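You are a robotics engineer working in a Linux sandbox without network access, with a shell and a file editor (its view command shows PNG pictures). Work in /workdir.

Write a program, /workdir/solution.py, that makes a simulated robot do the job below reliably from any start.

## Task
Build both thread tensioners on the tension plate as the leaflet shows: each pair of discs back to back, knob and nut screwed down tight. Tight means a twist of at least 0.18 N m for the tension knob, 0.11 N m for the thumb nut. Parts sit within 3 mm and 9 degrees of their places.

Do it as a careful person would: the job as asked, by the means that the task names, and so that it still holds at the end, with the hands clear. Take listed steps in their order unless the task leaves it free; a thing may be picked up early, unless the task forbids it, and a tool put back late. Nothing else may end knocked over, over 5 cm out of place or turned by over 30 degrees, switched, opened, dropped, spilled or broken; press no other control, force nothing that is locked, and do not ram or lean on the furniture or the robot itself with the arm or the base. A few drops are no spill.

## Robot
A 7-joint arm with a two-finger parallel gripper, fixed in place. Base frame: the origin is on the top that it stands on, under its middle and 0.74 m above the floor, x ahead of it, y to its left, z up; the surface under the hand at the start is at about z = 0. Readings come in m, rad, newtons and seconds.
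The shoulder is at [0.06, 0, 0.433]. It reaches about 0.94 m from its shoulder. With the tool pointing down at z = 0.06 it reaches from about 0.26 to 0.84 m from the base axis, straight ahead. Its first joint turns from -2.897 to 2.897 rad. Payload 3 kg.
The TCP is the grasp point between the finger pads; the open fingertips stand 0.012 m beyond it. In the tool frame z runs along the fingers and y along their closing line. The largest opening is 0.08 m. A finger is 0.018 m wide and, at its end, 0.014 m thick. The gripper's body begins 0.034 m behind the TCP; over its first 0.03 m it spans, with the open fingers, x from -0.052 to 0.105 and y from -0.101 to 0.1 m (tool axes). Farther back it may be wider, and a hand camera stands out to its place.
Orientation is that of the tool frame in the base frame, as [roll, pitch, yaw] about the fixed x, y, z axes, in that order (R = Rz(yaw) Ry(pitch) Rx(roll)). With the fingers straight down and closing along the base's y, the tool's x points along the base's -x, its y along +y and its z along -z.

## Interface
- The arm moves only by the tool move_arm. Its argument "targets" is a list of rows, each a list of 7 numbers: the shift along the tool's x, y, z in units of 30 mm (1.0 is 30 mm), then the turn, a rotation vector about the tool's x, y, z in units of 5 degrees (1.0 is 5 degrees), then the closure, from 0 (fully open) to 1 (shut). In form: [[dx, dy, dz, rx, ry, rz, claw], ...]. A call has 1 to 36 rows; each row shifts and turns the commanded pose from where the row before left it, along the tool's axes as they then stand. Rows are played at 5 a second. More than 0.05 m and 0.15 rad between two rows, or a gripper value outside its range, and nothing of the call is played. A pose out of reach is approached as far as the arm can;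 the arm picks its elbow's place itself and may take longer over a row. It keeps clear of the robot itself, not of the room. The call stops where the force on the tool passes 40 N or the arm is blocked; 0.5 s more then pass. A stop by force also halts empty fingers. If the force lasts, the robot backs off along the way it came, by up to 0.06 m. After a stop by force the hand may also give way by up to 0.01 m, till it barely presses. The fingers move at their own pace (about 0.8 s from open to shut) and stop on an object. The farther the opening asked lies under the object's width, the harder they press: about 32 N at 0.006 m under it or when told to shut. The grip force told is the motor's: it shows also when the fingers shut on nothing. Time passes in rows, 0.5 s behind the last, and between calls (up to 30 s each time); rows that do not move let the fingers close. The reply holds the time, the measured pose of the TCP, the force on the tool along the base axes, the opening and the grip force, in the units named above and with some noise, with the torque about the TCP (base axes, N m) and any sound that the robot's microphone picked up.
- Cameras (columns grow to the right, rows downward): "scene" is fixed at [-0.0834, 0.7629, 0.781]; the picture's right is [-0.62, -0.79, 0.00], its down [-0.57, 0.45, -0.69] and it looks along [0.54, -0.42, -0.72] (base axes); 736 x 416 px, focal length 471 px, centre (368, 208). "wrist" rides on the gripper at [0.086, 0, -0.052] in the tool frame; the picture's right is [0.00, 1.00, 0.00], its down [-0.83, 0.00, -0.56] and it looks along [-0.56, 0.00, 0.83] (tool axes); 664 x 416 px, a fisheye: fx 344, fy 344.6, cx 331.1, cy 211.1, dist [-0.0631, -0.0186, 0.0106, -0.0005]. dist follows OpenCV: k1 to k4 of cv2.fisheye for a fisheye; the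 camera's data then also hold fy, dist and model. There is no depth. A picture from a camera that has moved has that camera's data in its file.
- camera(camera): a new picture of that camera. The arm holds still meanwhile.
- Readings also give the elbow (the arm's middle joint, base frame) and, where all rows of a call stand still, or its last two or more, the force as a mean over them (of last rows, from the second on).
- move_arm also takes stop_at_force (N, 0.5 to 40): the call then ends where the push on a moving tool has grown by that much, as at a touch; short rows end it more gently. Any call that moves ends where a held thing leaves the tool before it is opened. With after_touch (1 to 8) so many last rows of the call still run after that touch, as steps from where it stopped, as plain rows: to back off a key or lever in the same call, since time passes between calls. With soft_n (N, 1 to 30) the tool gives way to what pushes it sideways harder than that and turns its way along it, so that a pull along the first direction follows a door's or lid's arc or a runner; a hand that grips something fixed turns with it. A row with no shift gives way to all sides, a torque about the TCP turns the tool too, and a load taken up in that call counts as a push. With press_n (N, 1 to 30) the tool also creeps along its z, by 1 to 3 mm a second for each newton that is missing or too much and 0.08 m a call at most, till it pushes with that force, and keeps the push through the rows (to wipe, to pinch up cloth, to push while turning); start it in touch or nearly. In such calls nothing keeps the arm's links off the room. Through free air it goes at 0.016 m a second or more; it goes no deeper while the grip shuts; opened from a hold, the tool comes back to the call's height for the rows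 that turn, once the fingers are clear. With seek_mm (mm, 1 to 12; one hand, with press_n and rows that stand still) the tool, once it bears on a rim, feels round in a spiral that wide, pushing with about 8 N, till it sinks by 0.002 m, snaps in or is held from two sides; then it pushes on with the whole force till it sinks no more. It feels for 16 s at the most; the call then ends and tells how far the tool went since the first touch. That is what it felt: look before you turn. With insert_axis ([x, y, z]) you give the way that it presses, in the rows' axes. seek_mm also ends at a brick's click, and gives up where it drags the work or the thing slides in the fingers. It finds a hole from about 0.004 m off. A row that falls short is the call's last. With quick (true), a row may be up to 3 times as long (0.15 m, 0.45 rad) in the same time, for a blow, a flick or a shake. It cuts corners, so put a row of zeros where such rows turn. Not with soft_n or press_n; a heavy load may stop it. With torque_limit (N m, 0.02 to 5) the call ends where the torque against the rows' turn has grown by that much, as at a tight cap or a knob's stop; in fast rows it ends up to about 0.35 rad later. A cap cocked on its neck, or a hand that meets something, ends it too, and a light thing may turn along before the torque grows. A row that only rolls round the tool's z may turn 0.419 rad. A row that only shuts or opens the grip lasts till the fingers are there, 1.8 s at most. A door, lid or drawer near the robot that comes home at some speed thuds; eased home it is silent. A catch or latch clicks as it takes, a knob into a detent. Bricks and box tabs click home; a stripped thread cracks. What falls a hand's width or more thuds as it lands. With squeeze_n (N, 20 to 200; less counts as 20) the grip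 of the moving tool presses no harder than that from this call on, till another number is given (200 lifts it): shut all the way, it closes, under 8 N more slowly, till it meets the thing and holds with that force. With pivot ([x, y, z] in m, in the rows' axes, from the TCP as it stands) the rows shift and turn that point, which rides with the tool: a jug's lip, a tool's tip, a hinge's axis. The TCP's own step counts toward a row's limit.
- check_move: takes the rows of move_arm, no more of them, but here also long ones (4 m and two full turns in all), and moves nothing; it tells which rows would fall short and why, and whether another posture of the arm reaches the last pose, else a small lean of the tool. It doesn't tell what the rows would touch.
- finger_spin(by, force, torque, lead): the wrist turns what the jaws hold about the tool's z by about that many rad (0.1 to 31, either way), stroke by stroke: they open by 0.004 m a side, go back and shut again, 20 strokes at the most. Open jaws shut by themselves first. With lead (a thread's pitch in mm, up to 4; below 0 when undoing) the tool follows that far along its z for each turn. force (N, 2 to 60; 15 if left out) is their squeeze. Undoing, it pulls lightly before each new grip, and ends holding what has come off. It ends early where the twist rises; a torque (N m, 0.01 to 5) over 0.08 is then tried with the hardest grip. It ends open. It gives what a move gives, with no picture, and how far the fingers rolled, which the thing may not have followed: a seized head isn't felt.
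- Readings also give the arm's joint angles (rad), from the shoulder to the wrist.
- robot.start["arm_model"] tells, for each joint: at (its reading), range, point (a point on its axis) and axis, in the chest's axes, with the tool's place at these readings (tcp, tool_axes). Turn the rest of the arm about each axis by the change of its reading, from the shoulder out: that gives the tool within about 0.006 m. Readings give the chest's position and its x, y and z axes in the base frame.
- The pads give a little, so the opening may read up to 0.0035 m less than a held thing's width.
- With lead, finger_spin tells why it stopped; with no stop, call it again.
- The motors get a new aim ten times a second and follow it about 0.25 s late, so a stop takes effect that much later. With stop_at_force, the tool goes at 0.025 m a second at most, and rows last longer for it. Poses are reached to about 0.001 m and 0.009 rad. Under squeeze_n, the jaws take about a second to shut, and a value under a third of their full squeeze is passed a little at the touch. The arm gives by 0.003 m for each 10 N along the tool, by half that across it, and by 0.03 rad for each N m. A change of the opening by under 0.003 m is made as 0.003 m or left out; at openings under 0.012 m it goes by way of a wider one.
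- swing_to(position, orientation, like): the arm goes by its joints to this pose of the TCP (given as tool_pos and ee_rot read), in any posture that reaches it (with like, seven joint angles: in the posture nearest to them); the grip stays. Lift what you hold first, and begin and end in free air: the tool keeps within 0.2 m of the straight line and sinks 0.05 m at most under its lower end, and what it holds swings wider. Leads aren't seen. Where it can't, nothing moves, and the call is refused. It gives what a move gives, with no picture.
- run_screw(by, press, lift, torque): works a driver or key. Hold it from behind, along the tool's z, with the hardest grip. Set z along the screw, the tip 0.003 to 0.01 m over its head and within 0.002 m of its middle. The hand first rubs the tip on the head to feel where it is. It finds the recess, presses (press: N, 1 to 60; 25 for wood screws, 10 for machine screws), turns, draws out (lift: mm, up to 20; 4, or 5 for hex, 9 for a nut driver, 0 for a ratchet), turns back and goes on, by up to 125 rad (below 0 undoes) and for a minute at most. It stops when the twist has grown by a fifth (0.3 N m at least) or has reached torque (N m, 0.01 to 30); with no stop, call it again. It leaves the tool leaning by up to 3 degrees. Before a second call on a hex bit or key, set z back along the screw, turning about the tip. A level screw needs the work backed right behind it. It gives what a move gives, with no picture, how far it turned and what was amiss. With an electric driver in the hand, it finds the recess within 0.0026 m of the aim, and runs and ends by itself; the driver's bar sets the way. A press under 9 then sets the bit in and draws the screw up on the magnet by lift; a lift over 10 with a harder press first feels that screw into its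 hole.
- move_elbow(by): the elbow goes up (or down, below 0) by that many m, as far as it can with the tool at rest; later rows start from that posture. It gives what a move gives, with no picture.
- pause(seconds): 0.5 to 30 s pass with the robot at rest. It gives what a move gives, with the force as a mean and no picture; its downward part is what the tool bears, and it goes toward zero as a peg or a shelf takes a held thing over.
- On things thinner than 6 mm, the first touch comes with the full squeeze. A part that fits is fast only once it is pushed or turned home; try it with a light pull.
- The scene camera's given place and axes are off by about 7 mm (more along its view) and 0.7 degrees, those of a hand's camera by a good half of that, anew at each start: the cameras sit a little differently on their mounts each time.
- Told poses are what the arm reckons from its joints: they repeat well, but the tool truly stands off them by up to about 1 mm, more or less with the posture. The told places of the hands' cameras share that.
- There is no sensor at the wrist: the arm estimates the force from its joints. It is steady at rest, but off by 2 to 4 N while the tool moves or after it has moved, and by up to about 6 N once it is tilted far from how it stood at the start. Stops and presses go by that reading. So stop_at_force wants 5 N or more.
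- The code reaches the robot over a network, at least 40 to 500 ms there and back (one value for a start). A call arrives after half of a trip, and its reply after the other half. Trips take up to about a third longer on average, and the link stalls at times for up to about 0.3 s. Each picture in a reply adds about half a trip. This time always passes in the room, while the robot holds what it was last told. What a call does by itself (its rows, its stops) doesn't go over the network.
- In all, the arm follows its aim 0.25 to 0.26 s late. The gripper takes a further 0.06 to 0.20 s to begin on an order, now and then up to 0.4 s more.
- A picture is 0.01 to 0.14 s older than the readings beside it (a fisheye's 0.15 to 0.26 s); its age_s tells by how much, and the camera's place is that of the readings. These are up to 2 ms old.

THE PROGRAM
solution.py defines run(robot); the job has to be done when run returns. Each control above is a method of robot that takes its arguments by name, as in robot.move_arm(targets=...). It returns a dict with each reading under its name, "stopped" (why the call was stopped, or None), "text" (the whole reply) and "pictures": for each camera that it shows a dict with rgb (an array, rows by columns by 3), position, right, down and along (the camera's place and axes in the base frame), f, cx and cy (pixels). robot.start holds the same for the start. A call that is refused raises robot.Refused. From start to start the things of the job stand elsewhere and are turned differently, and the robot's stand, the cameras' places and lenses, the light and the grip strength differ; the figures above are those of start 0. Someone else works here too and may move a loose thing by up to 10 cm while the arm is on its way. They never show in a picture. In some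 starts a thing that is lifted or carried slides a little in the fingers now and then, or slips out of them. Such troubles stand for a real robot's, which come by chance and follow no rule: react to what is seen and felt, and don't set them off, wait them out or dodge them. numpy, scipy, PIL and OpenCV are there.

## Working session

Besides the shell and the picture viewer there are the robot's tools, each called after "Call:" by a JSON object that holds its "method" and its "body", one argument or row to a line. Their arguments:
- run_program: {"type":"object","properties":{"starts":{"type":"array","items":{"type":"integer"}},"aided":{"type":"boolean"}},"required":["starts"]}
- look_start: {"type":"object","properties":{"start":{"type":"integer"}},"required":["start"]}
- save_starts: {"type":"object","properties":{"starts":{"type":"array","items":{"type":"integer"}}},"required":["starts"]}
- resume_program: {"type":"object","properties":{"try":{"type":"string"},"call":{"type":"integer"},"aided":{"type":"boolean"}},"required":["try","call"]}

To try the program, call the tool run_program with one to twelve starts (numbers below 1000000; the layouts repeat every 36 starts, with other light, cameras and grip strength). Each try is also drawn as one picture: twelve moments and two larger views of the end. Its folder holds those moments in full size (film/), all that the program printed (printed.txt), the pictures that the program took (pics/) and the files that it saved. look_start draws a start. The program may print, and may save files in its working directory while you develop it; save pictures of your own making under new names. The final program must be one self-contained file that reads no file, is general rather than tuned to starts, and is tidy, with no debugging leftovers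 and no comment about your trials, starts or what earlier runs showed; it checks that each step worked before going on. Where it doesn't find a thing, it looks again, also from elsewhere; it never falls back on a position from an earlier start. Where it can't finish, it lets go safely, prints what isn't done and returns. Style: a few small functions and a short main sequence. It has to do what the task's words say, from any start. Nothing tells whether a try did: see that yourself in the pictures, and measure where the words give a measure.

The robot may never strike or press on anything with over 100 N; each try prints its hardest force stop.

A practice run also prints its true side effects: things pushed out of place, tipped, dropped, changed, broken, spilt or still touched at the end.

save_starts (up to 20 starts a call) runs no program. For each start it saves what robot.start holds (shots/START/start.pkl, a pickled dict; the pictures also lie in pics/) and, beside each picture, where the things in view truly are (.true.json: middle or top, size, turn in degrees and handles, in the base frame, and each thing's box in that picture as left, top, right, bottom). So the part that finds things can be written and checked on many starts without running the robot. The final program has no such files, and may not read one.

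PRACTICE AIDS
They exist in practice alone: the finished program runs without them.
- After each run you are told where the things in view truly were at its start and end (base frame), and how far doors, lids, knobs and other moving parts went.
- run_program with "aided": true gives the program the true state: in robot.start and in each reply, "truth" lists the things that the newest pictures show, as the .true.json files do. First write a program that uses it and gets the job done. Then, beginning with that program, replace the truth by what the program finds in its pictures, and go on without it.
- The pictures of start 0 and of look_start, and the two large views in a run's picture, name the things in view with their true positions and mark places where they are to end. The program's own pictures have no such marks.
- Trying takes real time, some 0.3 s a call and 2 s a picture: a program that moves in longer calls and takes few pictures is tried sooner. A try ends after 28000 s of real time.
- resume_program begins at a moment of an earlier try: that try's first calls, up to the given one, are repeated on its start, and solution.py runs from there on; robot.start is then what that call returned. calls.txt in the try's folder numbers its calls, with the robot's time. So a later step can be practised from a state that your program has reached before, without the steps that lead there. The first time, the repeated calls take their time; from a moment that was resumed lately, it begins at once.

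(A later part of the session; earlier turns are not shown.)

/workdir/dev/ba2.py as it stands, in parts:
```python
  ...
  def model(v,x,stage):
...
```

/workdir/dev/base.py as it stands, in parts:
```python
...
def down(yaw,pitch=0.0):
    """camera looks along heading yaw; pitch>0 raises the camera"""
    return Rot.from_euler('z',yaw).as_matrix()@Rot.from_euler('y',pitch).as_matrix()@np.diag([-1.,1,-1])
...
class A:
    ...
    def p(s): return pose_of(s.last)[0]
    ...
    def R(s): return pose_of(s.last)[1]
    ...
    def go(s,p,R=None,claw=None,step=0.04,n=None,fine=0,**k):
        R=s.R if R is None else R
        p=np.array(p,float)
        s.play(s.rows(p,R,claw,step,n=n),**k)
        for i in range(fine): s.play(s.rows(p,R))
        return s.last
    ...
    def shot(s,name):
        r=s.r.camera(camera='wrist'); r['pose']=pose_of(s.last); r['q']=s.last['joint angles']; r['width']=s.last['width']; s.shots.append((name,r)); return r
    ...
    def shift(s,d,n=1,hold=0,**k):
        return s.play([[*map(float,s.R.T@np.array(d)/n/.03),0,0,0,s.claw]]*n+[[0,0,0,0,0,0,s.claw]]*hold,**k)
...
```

View /workdir/v/a.png

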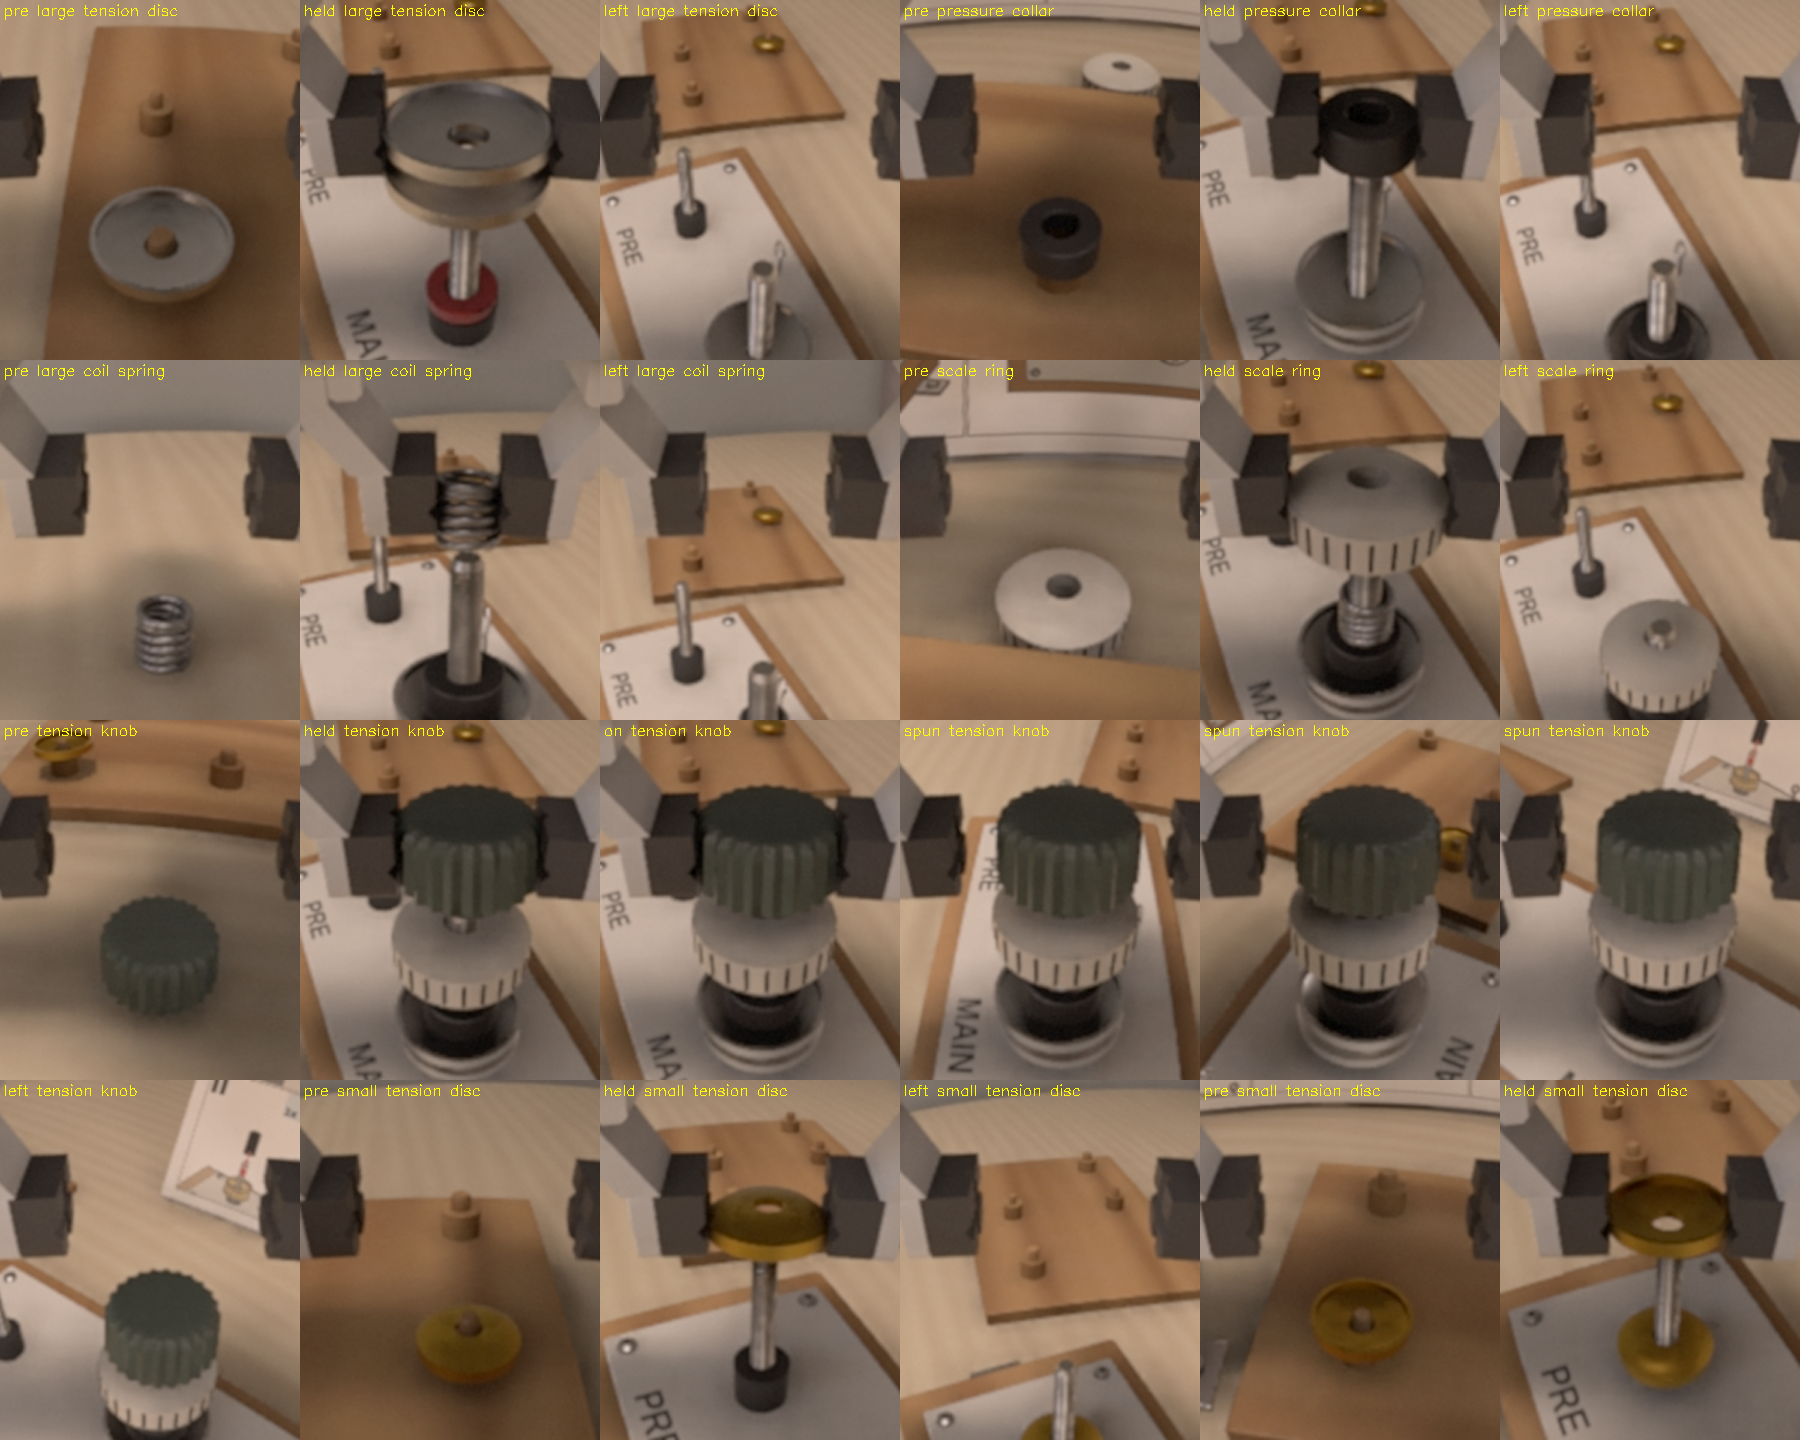

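```bash
cd /workdir
cat dev/base.py > solution.py; cat >> solution.py <<'E'
def brief(r): return ' | '.join(l for l in r['text'].split('\n') if not l.startswith(('chest','joint','elbow','ee_','force','grasp','mean')))
def run(robot):
    np.set_printoptions(suppress=True,linewidth=160,precision=4)
    a=A(robot)
    for P,z,w,tq in(([.5696,.2371],.0825,.025,(.13,.16,.2,.25,.3,.4,.5,.7)),([.513,.1804],.103,.031,(.2,.25,.32,.4,.5,.65,.8,1.0))):
        a.go([*a.p[:2],.14]);a.go([*P,.14],down(.4),claw=1-(w+.012)/.08)
        for t in tq:
            a.go([*P,z],step=.01)
            a.last=r=robot.finger_spin(by=3,force=15,lead=1,torque=t); s=a.shot('x')
            print(t,brief(r),[(t['centre'],t['yaw']) for t in s['truth'] if t['name']==('thumb nut' if w<.03 else 'tension knob')])
            if 'crack' in r['text']: break
    a.go([*a.p[:2],.15]); a.go([.40,.31,.15],down(.75),claw=.75)
    for deg in (-10,-20,-25,-30,-40,0,20,40,45,50,55,60,70,80):
        th=np.radians(deg)
        z0=max(.016,.125*np.sin(-th)-.034*np.cos(th),.06*np.sin(th)-.034*np.cos(th))+(.006 if deg<65 else .03)
        a.go([.40,.31,z0+.03],down(.75,th)); a.go([.40,.31,z0],step=.01)
        a.last=r=robot.move_arm(targets=[[*map(float,a.R.T@[0,0,-.002]/.03),0,0,0,.75]]*30,stop_at_force=6); print(deg,a.p,np.degrees(np.arccos(-a.R[2,2])).round(1),r['moment'],r['joint angles'],(r['stopped'] or '')[:40])
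        a.shift([0,0,.04],2)
E
```

```text
(no output)
```

Call:
{"method": "resume_program", "body": {
  "try": "runs/010_start2",
  "call": 266,
  "aided": true
}}

```text
start 2: the program ran to its end; ended at 939 s after 110 calls; force stops 0; side effects: none; picture: runs/011_start2/film.png
truly, at the start (base frame, m): felt washer middle [0.372, -0.058, 0.021], turned -138.0 degrees; large tension disc middle [0.475, 0.034, 0.017], turned -138.0 degrees; large tension disc middle [0.693, 0.302, 0.021], turned -145.0 degrees; pressure collar middle [0.377, 0.04, 0.023], turned -138.0 degrees; large coil spring middle [0.697, 0.515, 0.008], turned -108.0 degrees; scale ring middle [0.446, -0.055, 0.006], turned -98.0 degrees; small tension disc middle [0.789, 0.285, 0.017], turned -145.0 degrees; small tension disc middle [0.428, 0.086, 0.021], turned -138.0 degrees; small coil spring middle [0.544, 0.402, 0.012], turned 140.0 degrees; tension knob middle [0.315, 0.129, 0.011], turned -39.0 degrees; thumb nut middle [0.433, 0.362, 0.009], turned 58.0 degrees; leaflet middle [0.649, -0.075, 0.133], turned -129.0 degrees; peg board middle [0.4, 0.014, 0.012], turned -138.0 degrees
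truly, at the end (base frame, m): large tension disc middle [0.513, 0.18, 0.044], turned -80.0 degrees; large tension disc middle [0.512, 0.181, 0.05], turned -157.0 degrees; pressure collar middle [0.513, 0.18, 0.054], turned -78.0 degrees; large coil spring middle [0.513, 0.18, 0.066], turned -119.0 degrees; scale ring middle [0.513, 0.181, 0.08], turned -37.0 degrees; small tension disc middle [0.569, 0.238, 0.045], turned -77.0 degrees; small coil spring middle [0.57, 0.237, 0.056], turned 127.0 degrees; tension knob middle [0.513, 0.18, 0.097], turned -10.0 degrees; thumb nut middle [0.569, 0.237, 0.077], turned 70.0 degrees; peg board middle [0.399, 0.014, 0.012], turned -138.0 degrees; peg board middle [0.769, 0.314, 0.012], turned -145.0 degrees
t: [0.26, 0.11, -0.02] | width: 0.0452 | fingers rolled: 3.002 | strokes: 3 [([0.513, 0.18, 0.097], -5.0)]
0.65 time_s: 804.4 | tool_pos: [0.5133, 0.1803, 0.1037] | moment: [0.14, 0.16, 0.0] | width: 0.0454 | fingers rolled: 3.002 | strokes: 3 [([0.513, 0.18, 0.097], -7.0)]
0.8 time_s: 829.7 | tool_pos: [0.5129, 0.1804, 0.1038] | moment: [0.3, 0.07, 0.08] | width: 0.0454 | fingers rolled: 3.002 | strokes: 3 [([0.513, 0.18, 0.097], -8.0)]
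1.0 time_s: 855.9 | tool_pos: [0.5131, 0.1802, 0.1031] | moment: [0.4, 0.14, 0.25] | width: 0.0454 | fingers rolled: 3.002 | strokes: 3 [([0.513, 0.18, 0.097], -10.0)]
-10 [0.4001 0.3097 0.0141] 10.1 [0.23, 0.24, 0.08] [0.749, 0.808, -0.033, 2.412, -0.112, -0.257, 0.093] stopped in row 6: the force on the tool 
-20 [0.3999 0.3101 0.0151] 19.8 [0.21, -0.12, -0.03] [0.784, 0.874, -0.058, 2.449, -0.084, -0.529, 0.08] stopped in row 5: the force on the tool 
-25 [0.4013 0.3106 0.0468] 23.0 [0.31, -0.01, -0.17] [0.665, 0.798, 0.075, 2.517, 0.059, -0.572, -0.096] 
-30 [0.4015 0.3119 0.0677] 24.4 [0.14, -0.05, 0.08] [0.658, 0.738, 0.091, 2.555, 0.084, -0.578, -0.115] 
-40 [0.4024 0.3128 0.0967] 26.1 [0.16, -0.04, -0.09] [0.665, 0.651, 0.089, 2.609, 0.087, -0.574, -0.108] 
0 [0.3998 0.3108 0.0128] 0.2 [0.26, -0.1, 0.15] [0.77, 0.775, -0.005, 2.342, 0.126, 0.023, -0.115] stopped in row 6: the force on the tool 
20 [0.4005 0.31   0.0151] 20.1 [0.25, 0.03, -0.05] [0.813, 0.796, -0.061, 2.124, 0.084, 0.576, -0.061] stopped in row 6: the force on the tool 
40 [0.4    0.3099 0.0156] 40.1 [0.5, -0.28, 0.09] [0.798, 0.937, -0.058, 1.815, 0.052, 1.093, -0.042] stopped in row 4: the force on the tool 
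45 [0.4004 0.3113 0.0153] 44.9 [0.45, -0.2, 0.02] [0.791, 0.988, -0.049, 1.721, 0.038, 1.216, -0.035] stopped in row 6: the force on the tool 
50 [0.4007 0.3096 0.0151] 50.2 [0.52, -0.14, 0.18] [0.778, 1.047, -0.04, 1.623, 0.028, 1.349, -0.031] stopped in row 10: the force on the tool
55 [0.3999 0.3097 0.017 ] 54.9 [0.41, -0.14, 0.08] [0.77, 1.1, -0.031, 1.532, 0.021, 1.468, -0.017] stopped in row 11: the force on the tool
60 [0.3999 0.311  0.023 ] 60.1 [0.38, -0.14, 0.13] [0.761, 1.157, -0.021, 1.424, 0.014, 1.607, -0.016] stopped in row 11: the force on the tool
70 [0.3996 0.3101 0.0338] 70.0 [0.43, 0.03, -0.14] [0.75, 1.285, -0.009, 1.208, 0.002, 1.871, -0.009] stopped in row 22: the force on the tool
80 [0.4012 0.3112 0.0435] 79.9 [0.51, -0.02, 0.27] [0.745, 1.464, 0.0, 0.904, -0.01, 2.166, -0.007] stopped in row 22: the force on the tool
```

```bash
cd /workdir; ls runs; head -17 runs/011*/printed.txt | sed 's/time_s: //; s/tool_pos: //; s/moment[^|]*|//;s/width[^|]*|//' | cut -c1-250
```

```text
002_start1
004_start2
005_start2
006_start2
007_start2
008_start2
009_start2
010_start2
011_start2
0.13 547.3 | [0.5701, 0.237, 0.0831] |   fingers rolled: 0.035 | strokes: 2 | stopped: the twist at the wrist rose to the torque asked for [([0.569, 0.237, 0.077], 86.0)]
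0.16 560.3 | [0.5701, 0.2372, 0.0823] |   fingers rolled: 0.035 | strokes: 2 | stopped: the twist at the wrist rose to the torque asked for [([0.569, 0.237, 0.077], 82.0)]
0.2 586.8 | [0.5692, 0.237, 0.082] |   fingers rolled: 2.321 | strokes: 4 | stopped: the twist at the wrist rose to the torque asked for [([0.569, 0.237, 0.077], 77.0)]
0.25 602.0 | [0.5697, 0.237, 0.0822] |   fingers rolled: 0.541 | strokes: 2 | stopped: the twist at the wrist rose to the torque asked for [([0.569, 0.237, 0.077], 77.0)]
0.3 629.4 | [0.5696, 0.2372, 0.0826] |   fingers rolled: 3.002 | strokes: 3 [([0.569, 0.237, 0.077], 74.0)]
0.4 648.3 | [0.5695, 0.2367, 0.0822] |   fingers rolled: 3.002 | strokes: 2 [([0.569, 0.237, 0.077], 72.0)]
0.5 673.7 | [0.5696, 0.2372, 0.0823] |   fingers rolled: 3.002 | strokes: 3 [([0.569, 0.237, 0.077], 71.0)]
0.7 698.4 | [0.5696, 0.2367, 0.0822] |   fingers rolled: 3.002 | strokes: 3 [([0.569, 0.237, 0.077], 70.0)]
0.2 717.4 | [0.5132, 0.1803, 0.103] |   fingers rolled: 0.0 | strokes: 2 | stopped: the twist at the wrist rose to the torque asked for [([0.513, 0.18, 0.097], 8.0)]
0.25 731.6 | [0.5134, 0.1804, 0.1028] |   fingers rolled: 0.035 | strokes: 2 | stopped: the twist at the wrist rose to the torque asked for [([0.513, 0.18, 0.097], 7.0)]
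0.32 748.7 | [0.5135, 0.1807, 0.1029] |   fingers rolled: 0.541 | strokes: 2 | stopped: the twist at the wrist rose to the torque asked for [([0.513, 0.18, 0.097], -2.0)]
0.4 763.8 | [0.5131, 0.1804, 0.1028] |   fingers rolled: 0.209 | strokes: 2 | stopped: the twist at the wrist rose to the torque asked for [([0.513, 0.18, 0.097], -2.0)]
0.5 783.3 | [0.5122, 0.1807, 0.1036] |   fingers rolled: 3.002 | strokes: 3 [([0.513, 0.18, 0.097], -5.0)]
0.65 804.4 | [0.5133, 0.1803, 0.1037] |   fingers rolled: 3.002 | strokes: 3 [([0.513, 0.18, 0.097], -7.0)]
0.8 829.7 | [0.5129, 0.1804, 0.1038] |   fingers rolled: 3.002 | strokes: 3 [([0.513, 0.18, 0.097], -8.0)]
1.0 855.9 | [0.5131, 0.1802, 0.1031] |   fingers rolled: 3.002 | strokes: 3 [([0.513, 0.18, 0.097], -10.0)]
-10 [0.4001 0.3097 0.0141] 10.1 [0.23, 0.24, 0.08] [0.749, 0.808, -0.033, 2.412, -0.112, -0.257, 0.093] stopped in row 6: the force on the tool 
```

```bash
cd /workdir
mkdir -p src && cat > src/a_geom.py <<'E'
"""Builds the two thread tensioners on the tension plate in the leaflet's order."""
from collections import namedtuple
from itertools import product

import cv2
import numpy as np
from scipy import ndimage
from scipy.optimize import least_squares, minimize
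from scipy.spatial.transform import Rotation

# ---------------------------------------------------------------- the kit and the robot (m, rad)

SHEET_Z, SHEET_HALF, PLINTH_HALF = 0.028, np.array([0.085, 0.038]), np.array([0.096, 0.046])
BOARD_Z, BOARD_HALF = 0.008, np.array([0.100, 0.065])
LEAFLET_HALF, LEAFLET_TOP, LEAFLET_LEAN = 0.21, 0.265, 0.136

Post = namedtuple("Post", "name along radius top boss_radius")
MAIN = Post("MAIN", 0.035, 0.0039, 0.0912, 0.0101)
PRE = Post("PRE", -0.045, 0.0029, 0.0742, 0.0071)
BOSS_Z = 0.040

UP = np.array([0.0, 0.0, 1.0])
SHOULDER = np.array([0.06, 0.0, 0.433])
FINGERS_DOWN = np.diag([-1.0, 1.0, -1.0])
CAMERA_PLACE = np.array([0.0864, 0.0, -0.0519])
CAMERA_AXES = np.array([[0, 1, 0], [-0.8267, 0, -0.5626], [-0.5626, 0, 0.8267]]).T
OPEN = 0.08


class Trouble(Exception):
    """A step did not work."""


# ---------------------------------------------------------------- geometry
# A pose is [x, y, z, heading, pitch, roll]. The hand camera looks along the heading, and a
# positive pitch raises it. A footing is [x, y, yaw] on the table.

def unit(v):
    return v / (np.linalg.norm(v, axis=-1, keepdims=True) + 1e-12)


def axes_of(pose):
    return Rotation.from_euler("ZYX", np.asarray(pose)[..., 3:]).as_matrix() @ FINGERS_DOWN


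def unwound(pose):
    """The same pose, its heading counted within the wrist's travel."""
    pose = np.array(pose, float)
    middle = np.arctan2(pose[..., 1], pose[..., 0] - SHOULDER[0]) + np.pi / 4
    pose[..., 3] = middle + (pose[..., 3] - middle + np.pi) % (2 * np.pi) - np.pi
    return pose


def shifted(pose, shift):
    return pose + np.r_[shift, 0, 0, 0]


def to_world(footing, points):
    return Rotation.from_euler("z", footing[2]).apply(points) + [footing[0], footing[1], 0]


def to_local(footing, points):
    return (points - [footing[0], footing[1], 0]) @ Rotation.from_euler("z", footing[2]).as_matrix()


def box_distance(points, low, high):
    out = np.maximum(low - points, points - high)
    return np.linalg.norm(np.maximum(out, 0), axis=-1) + np.minimum(out.max(-1), 0)


def lattice(*ranges):
    return np.stack(np.meshgrid(*ranges, indexing="ij"), -1).reshape(-1, len(ranges))


E
cat > src/b_view.py <<'E'
# ---------------------------------------------------------------- pictures

class View:
    """A picture with its camera. A hand picture also has the tool's pose and opening."""

    def __init__(self, picture, pose=None, width=OPEN, mount=np.zeros(6)):
        self.lens, self.pose, self.width = picture, pose, width
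        rgb = cv2.GaussianBlur(picture["rgb"].astype(np.float32), (0, 0), 0.7)
        r, g, b = np.moveaxis(np.log(rgb + 12), -1, 0)
        self.tint = np.dstack([(r + g + b) / 3, r - b, r - 2 * g + b])
        self.rgb = rgb * (128 / max(np.median(rgb[40:280, 130:530]), 20))
        if pose is None:
            self.place = np.asarray(picture["position"])
            self.axes = np.c_[picture["right"], picture["down"], picture["along"]]
        else:
            self.tool = axes_of(pose)
            self.remount(mount)

    def remount(self, mount):
        """Puts the hand camera off its nominal place by a shift and a small turn."""
        self.place = self.pose[:3] + self.tool @ (CAMERA_PLACE + mount[:3])
        self.axes = self.tool @ CAMERA_AXES @ Rotation.from_rotvec(mount[3:]).as_matrix()
        return self

    def pixels(self, points):
        c, lens = (points - self.place) @ self.axes, self.lens
        off = np.hypot(c[..., 0], c[..., 1]) + 1e-12
        angle = np.minimum(np.arctan2(off, c[..., 2]), 1.5)
        if "dist" in lens:
            bend = angle * np.polyval([*lens["dist"][::-1], 1], angle ** 2) / off
        else:
            bend = np.tan(angle) / off
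        focal = [lens["f"], lens.get("fy", lens["f"])]
        return c[..., :2] * bend[..., None] * focal + [lens["cx"], lens["cy"]]

    def shows(self, points):
        """Whether points lie in the picture and are not behind the hand."""
        uv = self.pixels(points)
        inside = ((uv > 4) & (uv < np.array(self.rgb.shape[1::-1]) - 5)).all(-1)
        if self.pose is None:
            return inside
        inside &= np.linalg.norm(uv - [self.lens["cx"], self.lens["cy"]], axis=-1) < 0.95 * self.lens["f"]
        eye = (self.place - self.pose[:3]) @ self.tool
        rays = (points - self.place) @ self.tool + 1e-9
        half = self.width / 2
        boxes = [([-0.03, -0.105, -0.1], [0.03, 0.105, -0.030])]
        for s in (-1, 1):
            boxes.append(([-0.0095, s * (half - 0.001), -0.011], [0.0095, s * (half + 0.016), 0.0105]))
            boxes.append(([-0.012, s * (half + 0.004), -0.04], [0.012, s * (half + 0.029), -0.005]))
        for a, b in boxes:
            near, far = (a - eye) / rays, (b - eye) / rays
            enter, leave = np.minimum(near, far).max(-1), np.maximum(near, far).min(-1)
            inside &= (enter > leave) | (enter > 1) | (leave < 0)
        return inside


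def sample(image, uv):
    """The image's values at pixel places of any shape."""
    flat = uv.reshape(-1, 2).astype(np.float32)
    block = np.pad(flat, ((0, -len(flat) % 1024), (0, 0))).reshape(-1, 1024, 2)
    values = cv2.remap(image, block, None, cv2.INTER_LINEAR, borderMode=cv2.BORDER_REPLICATE)
    return values.reshape(-1, *image.shape[2:])[:len(flat)].reshape(uv.shape[:-1] + image.shape[2:])


# An outline is an array of rows [point, direction] along the edges that a thing shows.

def line(a, b, count):
    a, b = np.asarray(a, float), np.asarray(b, float)
    steps = np.linspace(0, 1, count + 2)[1:-1, None]
    return np.c_[a + steps * (b - a), np.tile(unit(b - a), (count, 1))]


def arc(centre, u, v, angles):
    cos, sin = np.cos(angles)[:, None], np.sin(angles)[:, None]
    return np.c_[centre + cos * u + sin * v, unit(cos * v - sin * u)]


def cylinder(eye, foot, head, radius, count=12):
    """The two flanks, the front of the far rim, and the back and the front of the near rim."""
    if (eye - (foot + head) / 2) @ (head - foot) < 0:
        foot, head = head, foot
    axis = unit(head - foot)
    out = eye - head - (eye - head) @ axis * axis
    u = radius * unit(out)
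    v = np.cross(axis, u)
    span = np.arccos(min(radius / np.linalg.norm(out), 0.99))
    front = np.linspace(-span, span, count + 2)[1:-1]
    back = np.linspace(span, 2 * np.pi - span, count + 2)[1:-1]
    rows = int(np.clip(count * np.linalg.norm(head - foot) / radius / 3, 1, count))
    flanks = [line(foot + side, head + side, rows)
              for side in (np.cos(span) * u + s * np.sin(span) * v for s in (-1, 1))]
    return [np.vstack(flanks), arc(foot, u, v, front), arc(head, u, v, back), arc(head, u, v, front)]


def drawn(view, outline):
    """An outline's pixels and its normals in the picture."""
    uv = view.pixels(outline[:, :3])
    along = unit(view.pixels(outline[:, :3] + 1e-4 * outline[:, 3:]) - uv)
    return uv, along[:, ::-1] * [-1, 1]


def nearest_edges(view, outline, reach):
    """The strongest edge within reach pixels of each outline point: place, normal and weight."""
    uv, normal = drawn(view, outline)
    steps = np.arange(-reach - 1, reach + 1.01, 0.5)
    across = uv[:, None] + normal[:, None] * steps[:, None]
    along = normal[:, None, ::-1] * [-1, 1]
    profile = np.mean([sample(view.rgb, across + k * along) for k in (-1.5, 0, 1.5)], 0)
    slope = np.linalg.norm(profile[:, 2:] - profile[:, :-2], axis=2)
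    i, j = np.arange(len(uv)), slope[:, 1:-1].argmax(1) + 1
    before, peak, after = slope[i, j - 1], slope[i, j], slope[i, j + 1]
    offset = steps[j + 1] + 0.25 * np.clip((after - before) / (2 * peak - before - after + 1e-6), -1, 1)
    weight = np.minimum(peak / 10, 1) * (peak >= np.maximum(before, after))
    return uv + normal * offset[:, None], normal, weight


def fit_edges(views, model, guess, spread, reaches):
    """Fits the numbers behind model(view, numbers) -> (outline, weights) to the pictures' edges.

    The guess counts as a measurement with the given spread. Also gives the share of edges met.
    """
    numbers = guess = np.array(guess, float)

    def misses(x):
        gaps = [((view.pixels(outline[:, :3]) - uv) * normal).sum(1) * weight
                for view, (uv, normal, weight) in zip(views, edges) for outline in [model(view, x)[0]]]
        return np.concatenate([*gaps, (x - guess) / spread])

    for reach in reaches:
        edges, wanted = [], 1e-6
        for view in views:
            outline, weight = model(view, numbers)
            uv, normal, strength = nearest_edges(view, outline, reach)
            edges.append((uv, normal, strength * weight))
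            wanted += np.sum(weight)
        fit = least_squares(misses, numbers, loss="cauchy", f_scale=reach / 3, x_scale=spread, max_nfev=8)
        numbers = fit.x
    weights = np.concatenate([e[2] for e in edges])
    return numbers, weights @ (abs(fit.fun[:len(weights)]) < 1.2 * weights) / wanted


E
cat > dev/t2.py <<'E'
import pickle,json,glob
exec(open('src/a_geom.py').read()+open('src/b_view.py').read())
def truth(s):
    T={}
    for c in ('scene','wrist'):
        for t in json.load(open(f'shots/{s}/pics/000_{c}.true.json'))['things']: T[(t['name'],tuple(t['centre']))]=t
    return list(T.values())
if __name__=='__main__':
  o=[];ims=[]
  for s in range(36):
    p=pickle.load(open(f'shots/{s}/start.pkl','rb'))['pictures']['scene']; T=truth(s)
    aim=p['position']-p['along']*p['position'][2]/p['along'][2]
    mid=np.mean([t['centre'] for t in T if t['name']=='large tension disc'],0)
    o.append(round(float(np.linalg.norm((aim-mid)[:2])),2))
    L=[t for t in T if t['name']=='leaflet']
    if L and s in(0,4,13,18,19,22):
        v=View(p); f=[*L[0]['centre'][:2],np.radians(L[0]['yaw'])]
        uv=v.pixels(to_world(f,np.array([[-.21,0,0],[.21,0,0],[.21,.136,.265],[-.21,.136,.265]])-[0,.0965,0]))
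        im=p['rgb'][:,:,::-1].copy(); cv2.polylines(im,[uv.round().astype(np.int32)],True,(0,255,0)); c=uv.mean(0).astype(int)
        ims.append(cv2.copyMakeBorder(im,200,200,200,200,0)[c[1]+50:c[1]+350,c[0]+60:c[0]+340])
  print(o); cv2.imwrite('v/a.png',np.hstack(ims))
E
python3 dev/t2.py
```

```text
[0.09, 0.22, 0.08, 0.01, 0.13, 0.11, 0.33, 0.12, 0.07, 0.2, 0.03, 0.05, 0.16, 0.06, 0.18, 0.05, 0.1, 0.06, 0.46, 0.53, 0.06, 0.15, 0.02, 0.02, 0.05, 0.15, 0.14, 0.05, 0.17, 0.22, 0.05, 0.1, 0.04, 0.12, 0.09, 0.09]
```

View /workdir/v/a.png

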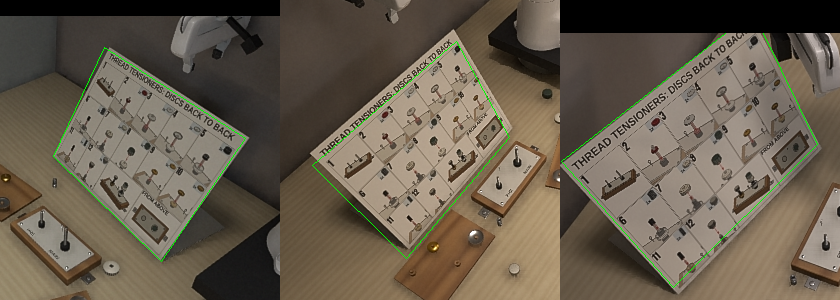

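```bash
cd /workdir && cat > src/c_find.py <<'E'
# ---------------------------------------------------------------- finding the fixed things

def floor_grid(centre, half, step, z):
    ticks = np.arange(-half, half + step / 2, step)
    return lattice(centre[0] + ticks, centre[1] + ticks, [z]).reshape(len(ticks), len(ticks), 3)


def from_above(view, grid):
    """A picture's tints on a level grid, and where it shows the grid."""
    return sample(view.tint, view.pixels(grid)), view.shows(grid).astype(np.float32)


def patch_means(tint, seen, step, yaw, patches):
    """For every place on a grid, the mean tints of rectangles [x, y, half x, half y] around it."""
    ticks = step * np.arange(-(0.13 // step), 0.13 // step + 1)
    local = to_local([0, 0, yaw], lattice(ticks, ticks, [0]))[:, :2].reshape(len(ticks), len(ticks), 2)
    layers = np.dstack([tint * seen[..., None], seen])
    means = []
    for patch in patches:
        kernel = np.clip((patch[2:] - abs(local - patch[:2])) / step + 0.5, 0, 1).prod(-1)
        sums = cv2.filter2D(layers, -1, kernel / kernel.sum(), borderType=cv2.BORDER_CONSTANT)
        means.append(sums[..., :3] / np.where(sums[..., 3:] > 0.3, sums[..., 3:], np.nan))
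    return np.array(means)


def border(half, inset, width):
    x, y = half - inset
    return [[x, 0, width, y], [-x, 0, width, y], [0, y, x, width], [0, -y, x, width]]


def plate_likeness(tint, seen, step, yaw):
    """A pale sheet in a wooden frame, with two dark bosses."""
    spots = [[post.along, y, 0.007, 0.007] for y in (0, 0.025, -0.025) for post in (MAIN, PRE)]
    m = patch_means(tint, seen, step, yaw, border(SHEET_HALF, -0.005, 0.004) + border(SHEET_HALF, 0.008, 0.006) + spots)
    frame = np.clip((m[:4, ..., 1] - m[4:8, ..., 1]) / 0.4, -1, 1)
    bosses = np.clip((np.maximum(m[10:12, ..., 0], m[12:14, ..., 0]) - m[8:10, ..., 0]) / 0.4, -1, 1)
    return np.nan_to_num(np.r_[frame, bosses]).mean(0)


def board_likeness(tint, seen, step, yaw):
    """A rectangle that is redder than the table around it."""
    m = patch_means(tint, seen, step, yaw, border(BOARD_HALF, 0.006, 0.006) + border(BOARD_HALF, -0.006, 0.006))
    return np.nan_to_num(np.tanh((m[:4, ..., 1:] - m[4:, ..., 1:]).sum(-1) / 0.5)).mean(0)


def best_footings(likeness, tint, seen, grid, yaws, count):
    """The best matches as (score, footing), at least a hand's width apart."""
    step = grid[1, 0, 0] - grid[0, 0, 0]
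    scores = np.array([likeness(tint, seen, step, yaw) for yaw in yaws])
    found = []
    for _ in range(count):
        k, i, j = np.unravel_index(scores.argmax(), scores.shape)
        found.append((scores[k, i, j], np.r_[grid[i, j, :2], yaws[k]]))
        scores[:, np.linalg.norm(grid - grid[i, j], axis=-1) < 0.14] = -1
    return found


def plate_guesses(view, centre, half, step):
    grid = floor_grid(centre, half, step, SHEET_Z)
    return best_footings(plate_likeness, *from_above(view, grid), grid, np.radians(np.arange(0, 360, 6)), 3)


E
cat > dev/t3.py <<'E'
from t2 import *
import time
exec(open('src/c_find.py').read())
for s in range(36):
    d=pickle.load(open(f'shots/{s}/start.pkl','rb')); T=truth(s); t0=time.time()
    D=sorted([t for t in T if t['name']=='large tension disc'],key=lambda t:t['tilt']); D=np.array([t['centre'] for t in D])
    g=plate_guesses(View(d['pictures']['scene']),[.35,0],.65,.005)
    print(s,[(round(float(a),2),round(float(np.linalg.norm(f[:2]-D.mean(0)[:2])),2)) for a,f in g[:2]],g[0][1].round(2),round(time.time()-t0,1))
E
python3 dev/t3.py
```

```text
Still running in the background as job /tmp/bash_jobs.1000/228827cb9a0f (pid 1902).
```

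```bash
cd /workdir && kill -- -$(cat /tmp/bash_jobs.1000/228827cb9a0f/pid); cat > src/c_find.py <<'E'
# ---------------------------------------------------------------- finding the fixed things

def floor_grid(footing, half, step, z):
    ticks = np.arange(-half, half + step / 2, step)
    return to_world(footing, lattice(ticks, ticks, [z])).reshape(len(ticks), len(ticks), 3)


def from_above(view, grid):
    """A picture's tints on a level grid; the last layer tells where it shows the grid."""
    seen = view.shows(grid)[..., None].astype(np.float32)
    return np.dstack([sample(view.tint, view.pixels(grid)) * seen, seen])


def patch_means(layers, step, patches):
    """For every place on a grid, the mean tints of rectangles [x, y, half x, half y] around it."""
    means = []
    for x, y, half_x, half_y in np.array(patches) / step:
        sums = cv2.blur(layers, (2 * int(half_y) + 1, 2 * int(half_x) + 1))
        sums = cv2.warpAffine(sums, np.array([[1, 0, -y], [0, 1, -x]]), sums.shape[:2])
        means.append(sums[..., :3] / np.where(sums[..., 3:] > 0.3, sums[..., 3:], np.nan))
    return np.array(means)


def border(half, inset, width):
    x, y = half - inset
    return [[x, 0, width, y], [-x, 0, width, y], [0, y, x, width], [0, -y, x, width]]


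def plate_likeness(layers, step):
    """A pale sheet in a wooden frame, with two dark bosses."""
    spots = [[post.along, y, 0.006, 0.006] for y in (0, 0.025, -0.025) for post in (MAIN, PRE)]
    m = patch_means(layers, step, border(SHEET_HALF, -0.005, 0.004) + border(SHEET_HALF, 0.008, 0.006) + spots)
    frame = np.clip((m[:4, ..., 1] - m[4:8, ..., 1]) / 0.4, -1, 1)
    bosses = np.clip((np.minimum(m[10:12, ..., 0], m[12:14, ..., 0]) - m[8:10, ..., 0]) / 0.5, -1, 1)
    return np.nan_to_num(np.r_[frame, bosses]).mean(0)


def board_likeness(layers, step):
    """A rectangle that is redder than the table around it."""
    m = patch_means(layers, step, border(BOARD_HALF, 0.006, 0.006) + border(BOARD_HALF, -0.006, 0.006))
    return np.nan_to_num(np.tanh((m[:4, ..., 1:] - m[4:, ..., 1:]).sum(-1) / 0.5)).mean(0)


def best_footings(likeness, layers, grid, yaws, count):
    """The best matches on an unturned grid as (score, footing), well apart from each other."""
    size, step = grid.shape[:2], grid[1, 0, 0] - grid[0, 0, 0]
    scores = []
    for yaw in yaws:
        turn = cv2.getRotationMatrix2D([(size[0] - 1) / 2] * 2, -np.degrees(yaw), 1)
        score = likeness(cv2.warpAffine(layers, turn, size), step)
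        scores.append(cv2.warpAffine(score, turn, size, flags=cv2.WARP_INVERSE_MAP))
    scores, found = np.array(scores), []
    for _ in range(count):
        k, i, j = np.unravel_index(scores.argmax(), scores.shape)
        found.append((scores[k, i, j], np.r_[grid[i, j, :2], yaws[k]]))
        scores[:, np.linalg.norm(grid - grid[i, j], axis=-1) < 0.14] = -1
    return found


def plate_guesses(view, centre, half, step):
    grid = floor_grid([*centre[:2], 0], half, step, SHEET_Z)
    return best_footings(plate_likeness, from_above(view, grid), grid, np.radians(np.arange(0, 180, 5)), 3)


E
sed -i 's/\[.35,0\],.65,.005/[.35,0],.6,.006/' dev/t3.py; timeout 400 python3 -u dev/t3.py
```

```text
0 [(0.97, 0.04), (0.4, 0.32)] [0.43 0.32 0.  ] 0.6
1 [(0.77, 0.01), (0.41, 0.23)] [ 0.35 -0.27  3.05] 0.5
2 [(0.89, 0.06), (0.53, 0.8)] [0.55 0.21 0.79] 0.6
3 [(0.78, 0.04), (0.47, 0.25)] [0.49 0.08 0.87] 0.6
4 [(0.91, 0.11), (0.47, 0.31)] [0.45 0.16 0.  ] 0.6
5 [(0.98, 0.05), (0.54, 0.82)] [0.49 0.11 0.79] 0.6
6 [(0.72, 0.08), (0.43, 0.34)] [0.4  0.07 0.87] 0.9
7 [(0.91, 0.03), (0.43, 0.26)] [0.53 0.31 0.  ] 0.8
8 [(0.97, 0.04), (0.39, 0.48)] [ 0.11 -0.52  2.36] 0.6
9 [(0.75, 0.01), (0.41, 0.18)] [0.48 0.14 0.79] 0.6
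10 [(0.97, 0.01), (0.69, 0.86)] [0.49 0.11 0.79] 0.6
11 [(0.95, 0.07), (0.63, 0.86)] [0.57 0.16 0.79] 0.6
12 [(0.89, 0.02), (0.42, 0.27)] [ 0.35 -0.29  3.05] 0.6
13 [(0.87, 0.04), (0.49, 0.79)] [0.5  0.23 0.79] 0.6
14 [(0.98, 0.06), (0.42, 0.29)] [0.42 0.3  0.  ] 0.6
15 [(0.95, 0.04), (0.46, 0.24)] [0.43 0.17 0.79] 0.5
16 [(0.89, 0.01), (0.47, 0.76)] [0.54 0.31 3.05] 0.5
17 [(0.88, 0.02), (0.48, 0.3)] [0.51 0.1  0.7 ] 0.5
18 [(0.7, 0.03), (0.42, 0.25)] [0.28 0.23 1.57] 0.5
19 [(0.66, 0.01), (0.38, 0.4)] [0.49 0.14 0.79] 0.7
20 [(0.85, 0.04), (0.66, 0.82)] [0.51 0.1  0.7 ] 0.6
21 [(0.89, 0.04), (0.46, 0.34)] [0.43 0.32 3.05] 0.6
22 [(0.96, 0.03), (0.45, 0.21)] [0.5  0.11 0.79] 0.9
23 [(0.91, 0.06), (0.48, 0.37)] [ 0.45 -0.23  2.27] 0.6
24 [(0.86, 0.07), (0.51, 0.35)] [0.43 0.1  0.79] 0.6
25 [(0.82, 0.02), (0.42, 0.27)] [0.52 0.09 0.79] 0.7
26 [(0.87, 0.06), (0.47, 0.22)] [ 0.37 -0.3   0.  ] 0.6
27 [(0.98, 0.04), (0.51, 0.78)] [0.51 0.08 0.79] 0.6
28 [(0.9, 0.08), (0.42, 0.33)] [0.52 0.31 3.05] 0.6
29 [(0.84, 0.1), (0.5, 0.37)] [0.48 0.16 3.05] 0.6
30 [(0.98, 0.09), (0.42, 0.28)] [ 0.46 -0.29  0.  ] 0.6
31 [(0.9, 0.04), (0.42, 0.2)] [0.52 0.32 3.05] 0.6
32 [(0.9, 0.05), (0.46, 0.27)] [0.5  0.1  0.79] 0.6
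33 [(0.88, 0.08), (0.39, 0.25)] [0.33 0.33 3.05] 0.6
34 [(0.82, 0.02), (0.41, 0.2)] [0.52 0.26 0.79] 0.6
35 [(0.93, 0.02), (0.45, 0.2)] [0.43 0.09 0.79] 0.7
```

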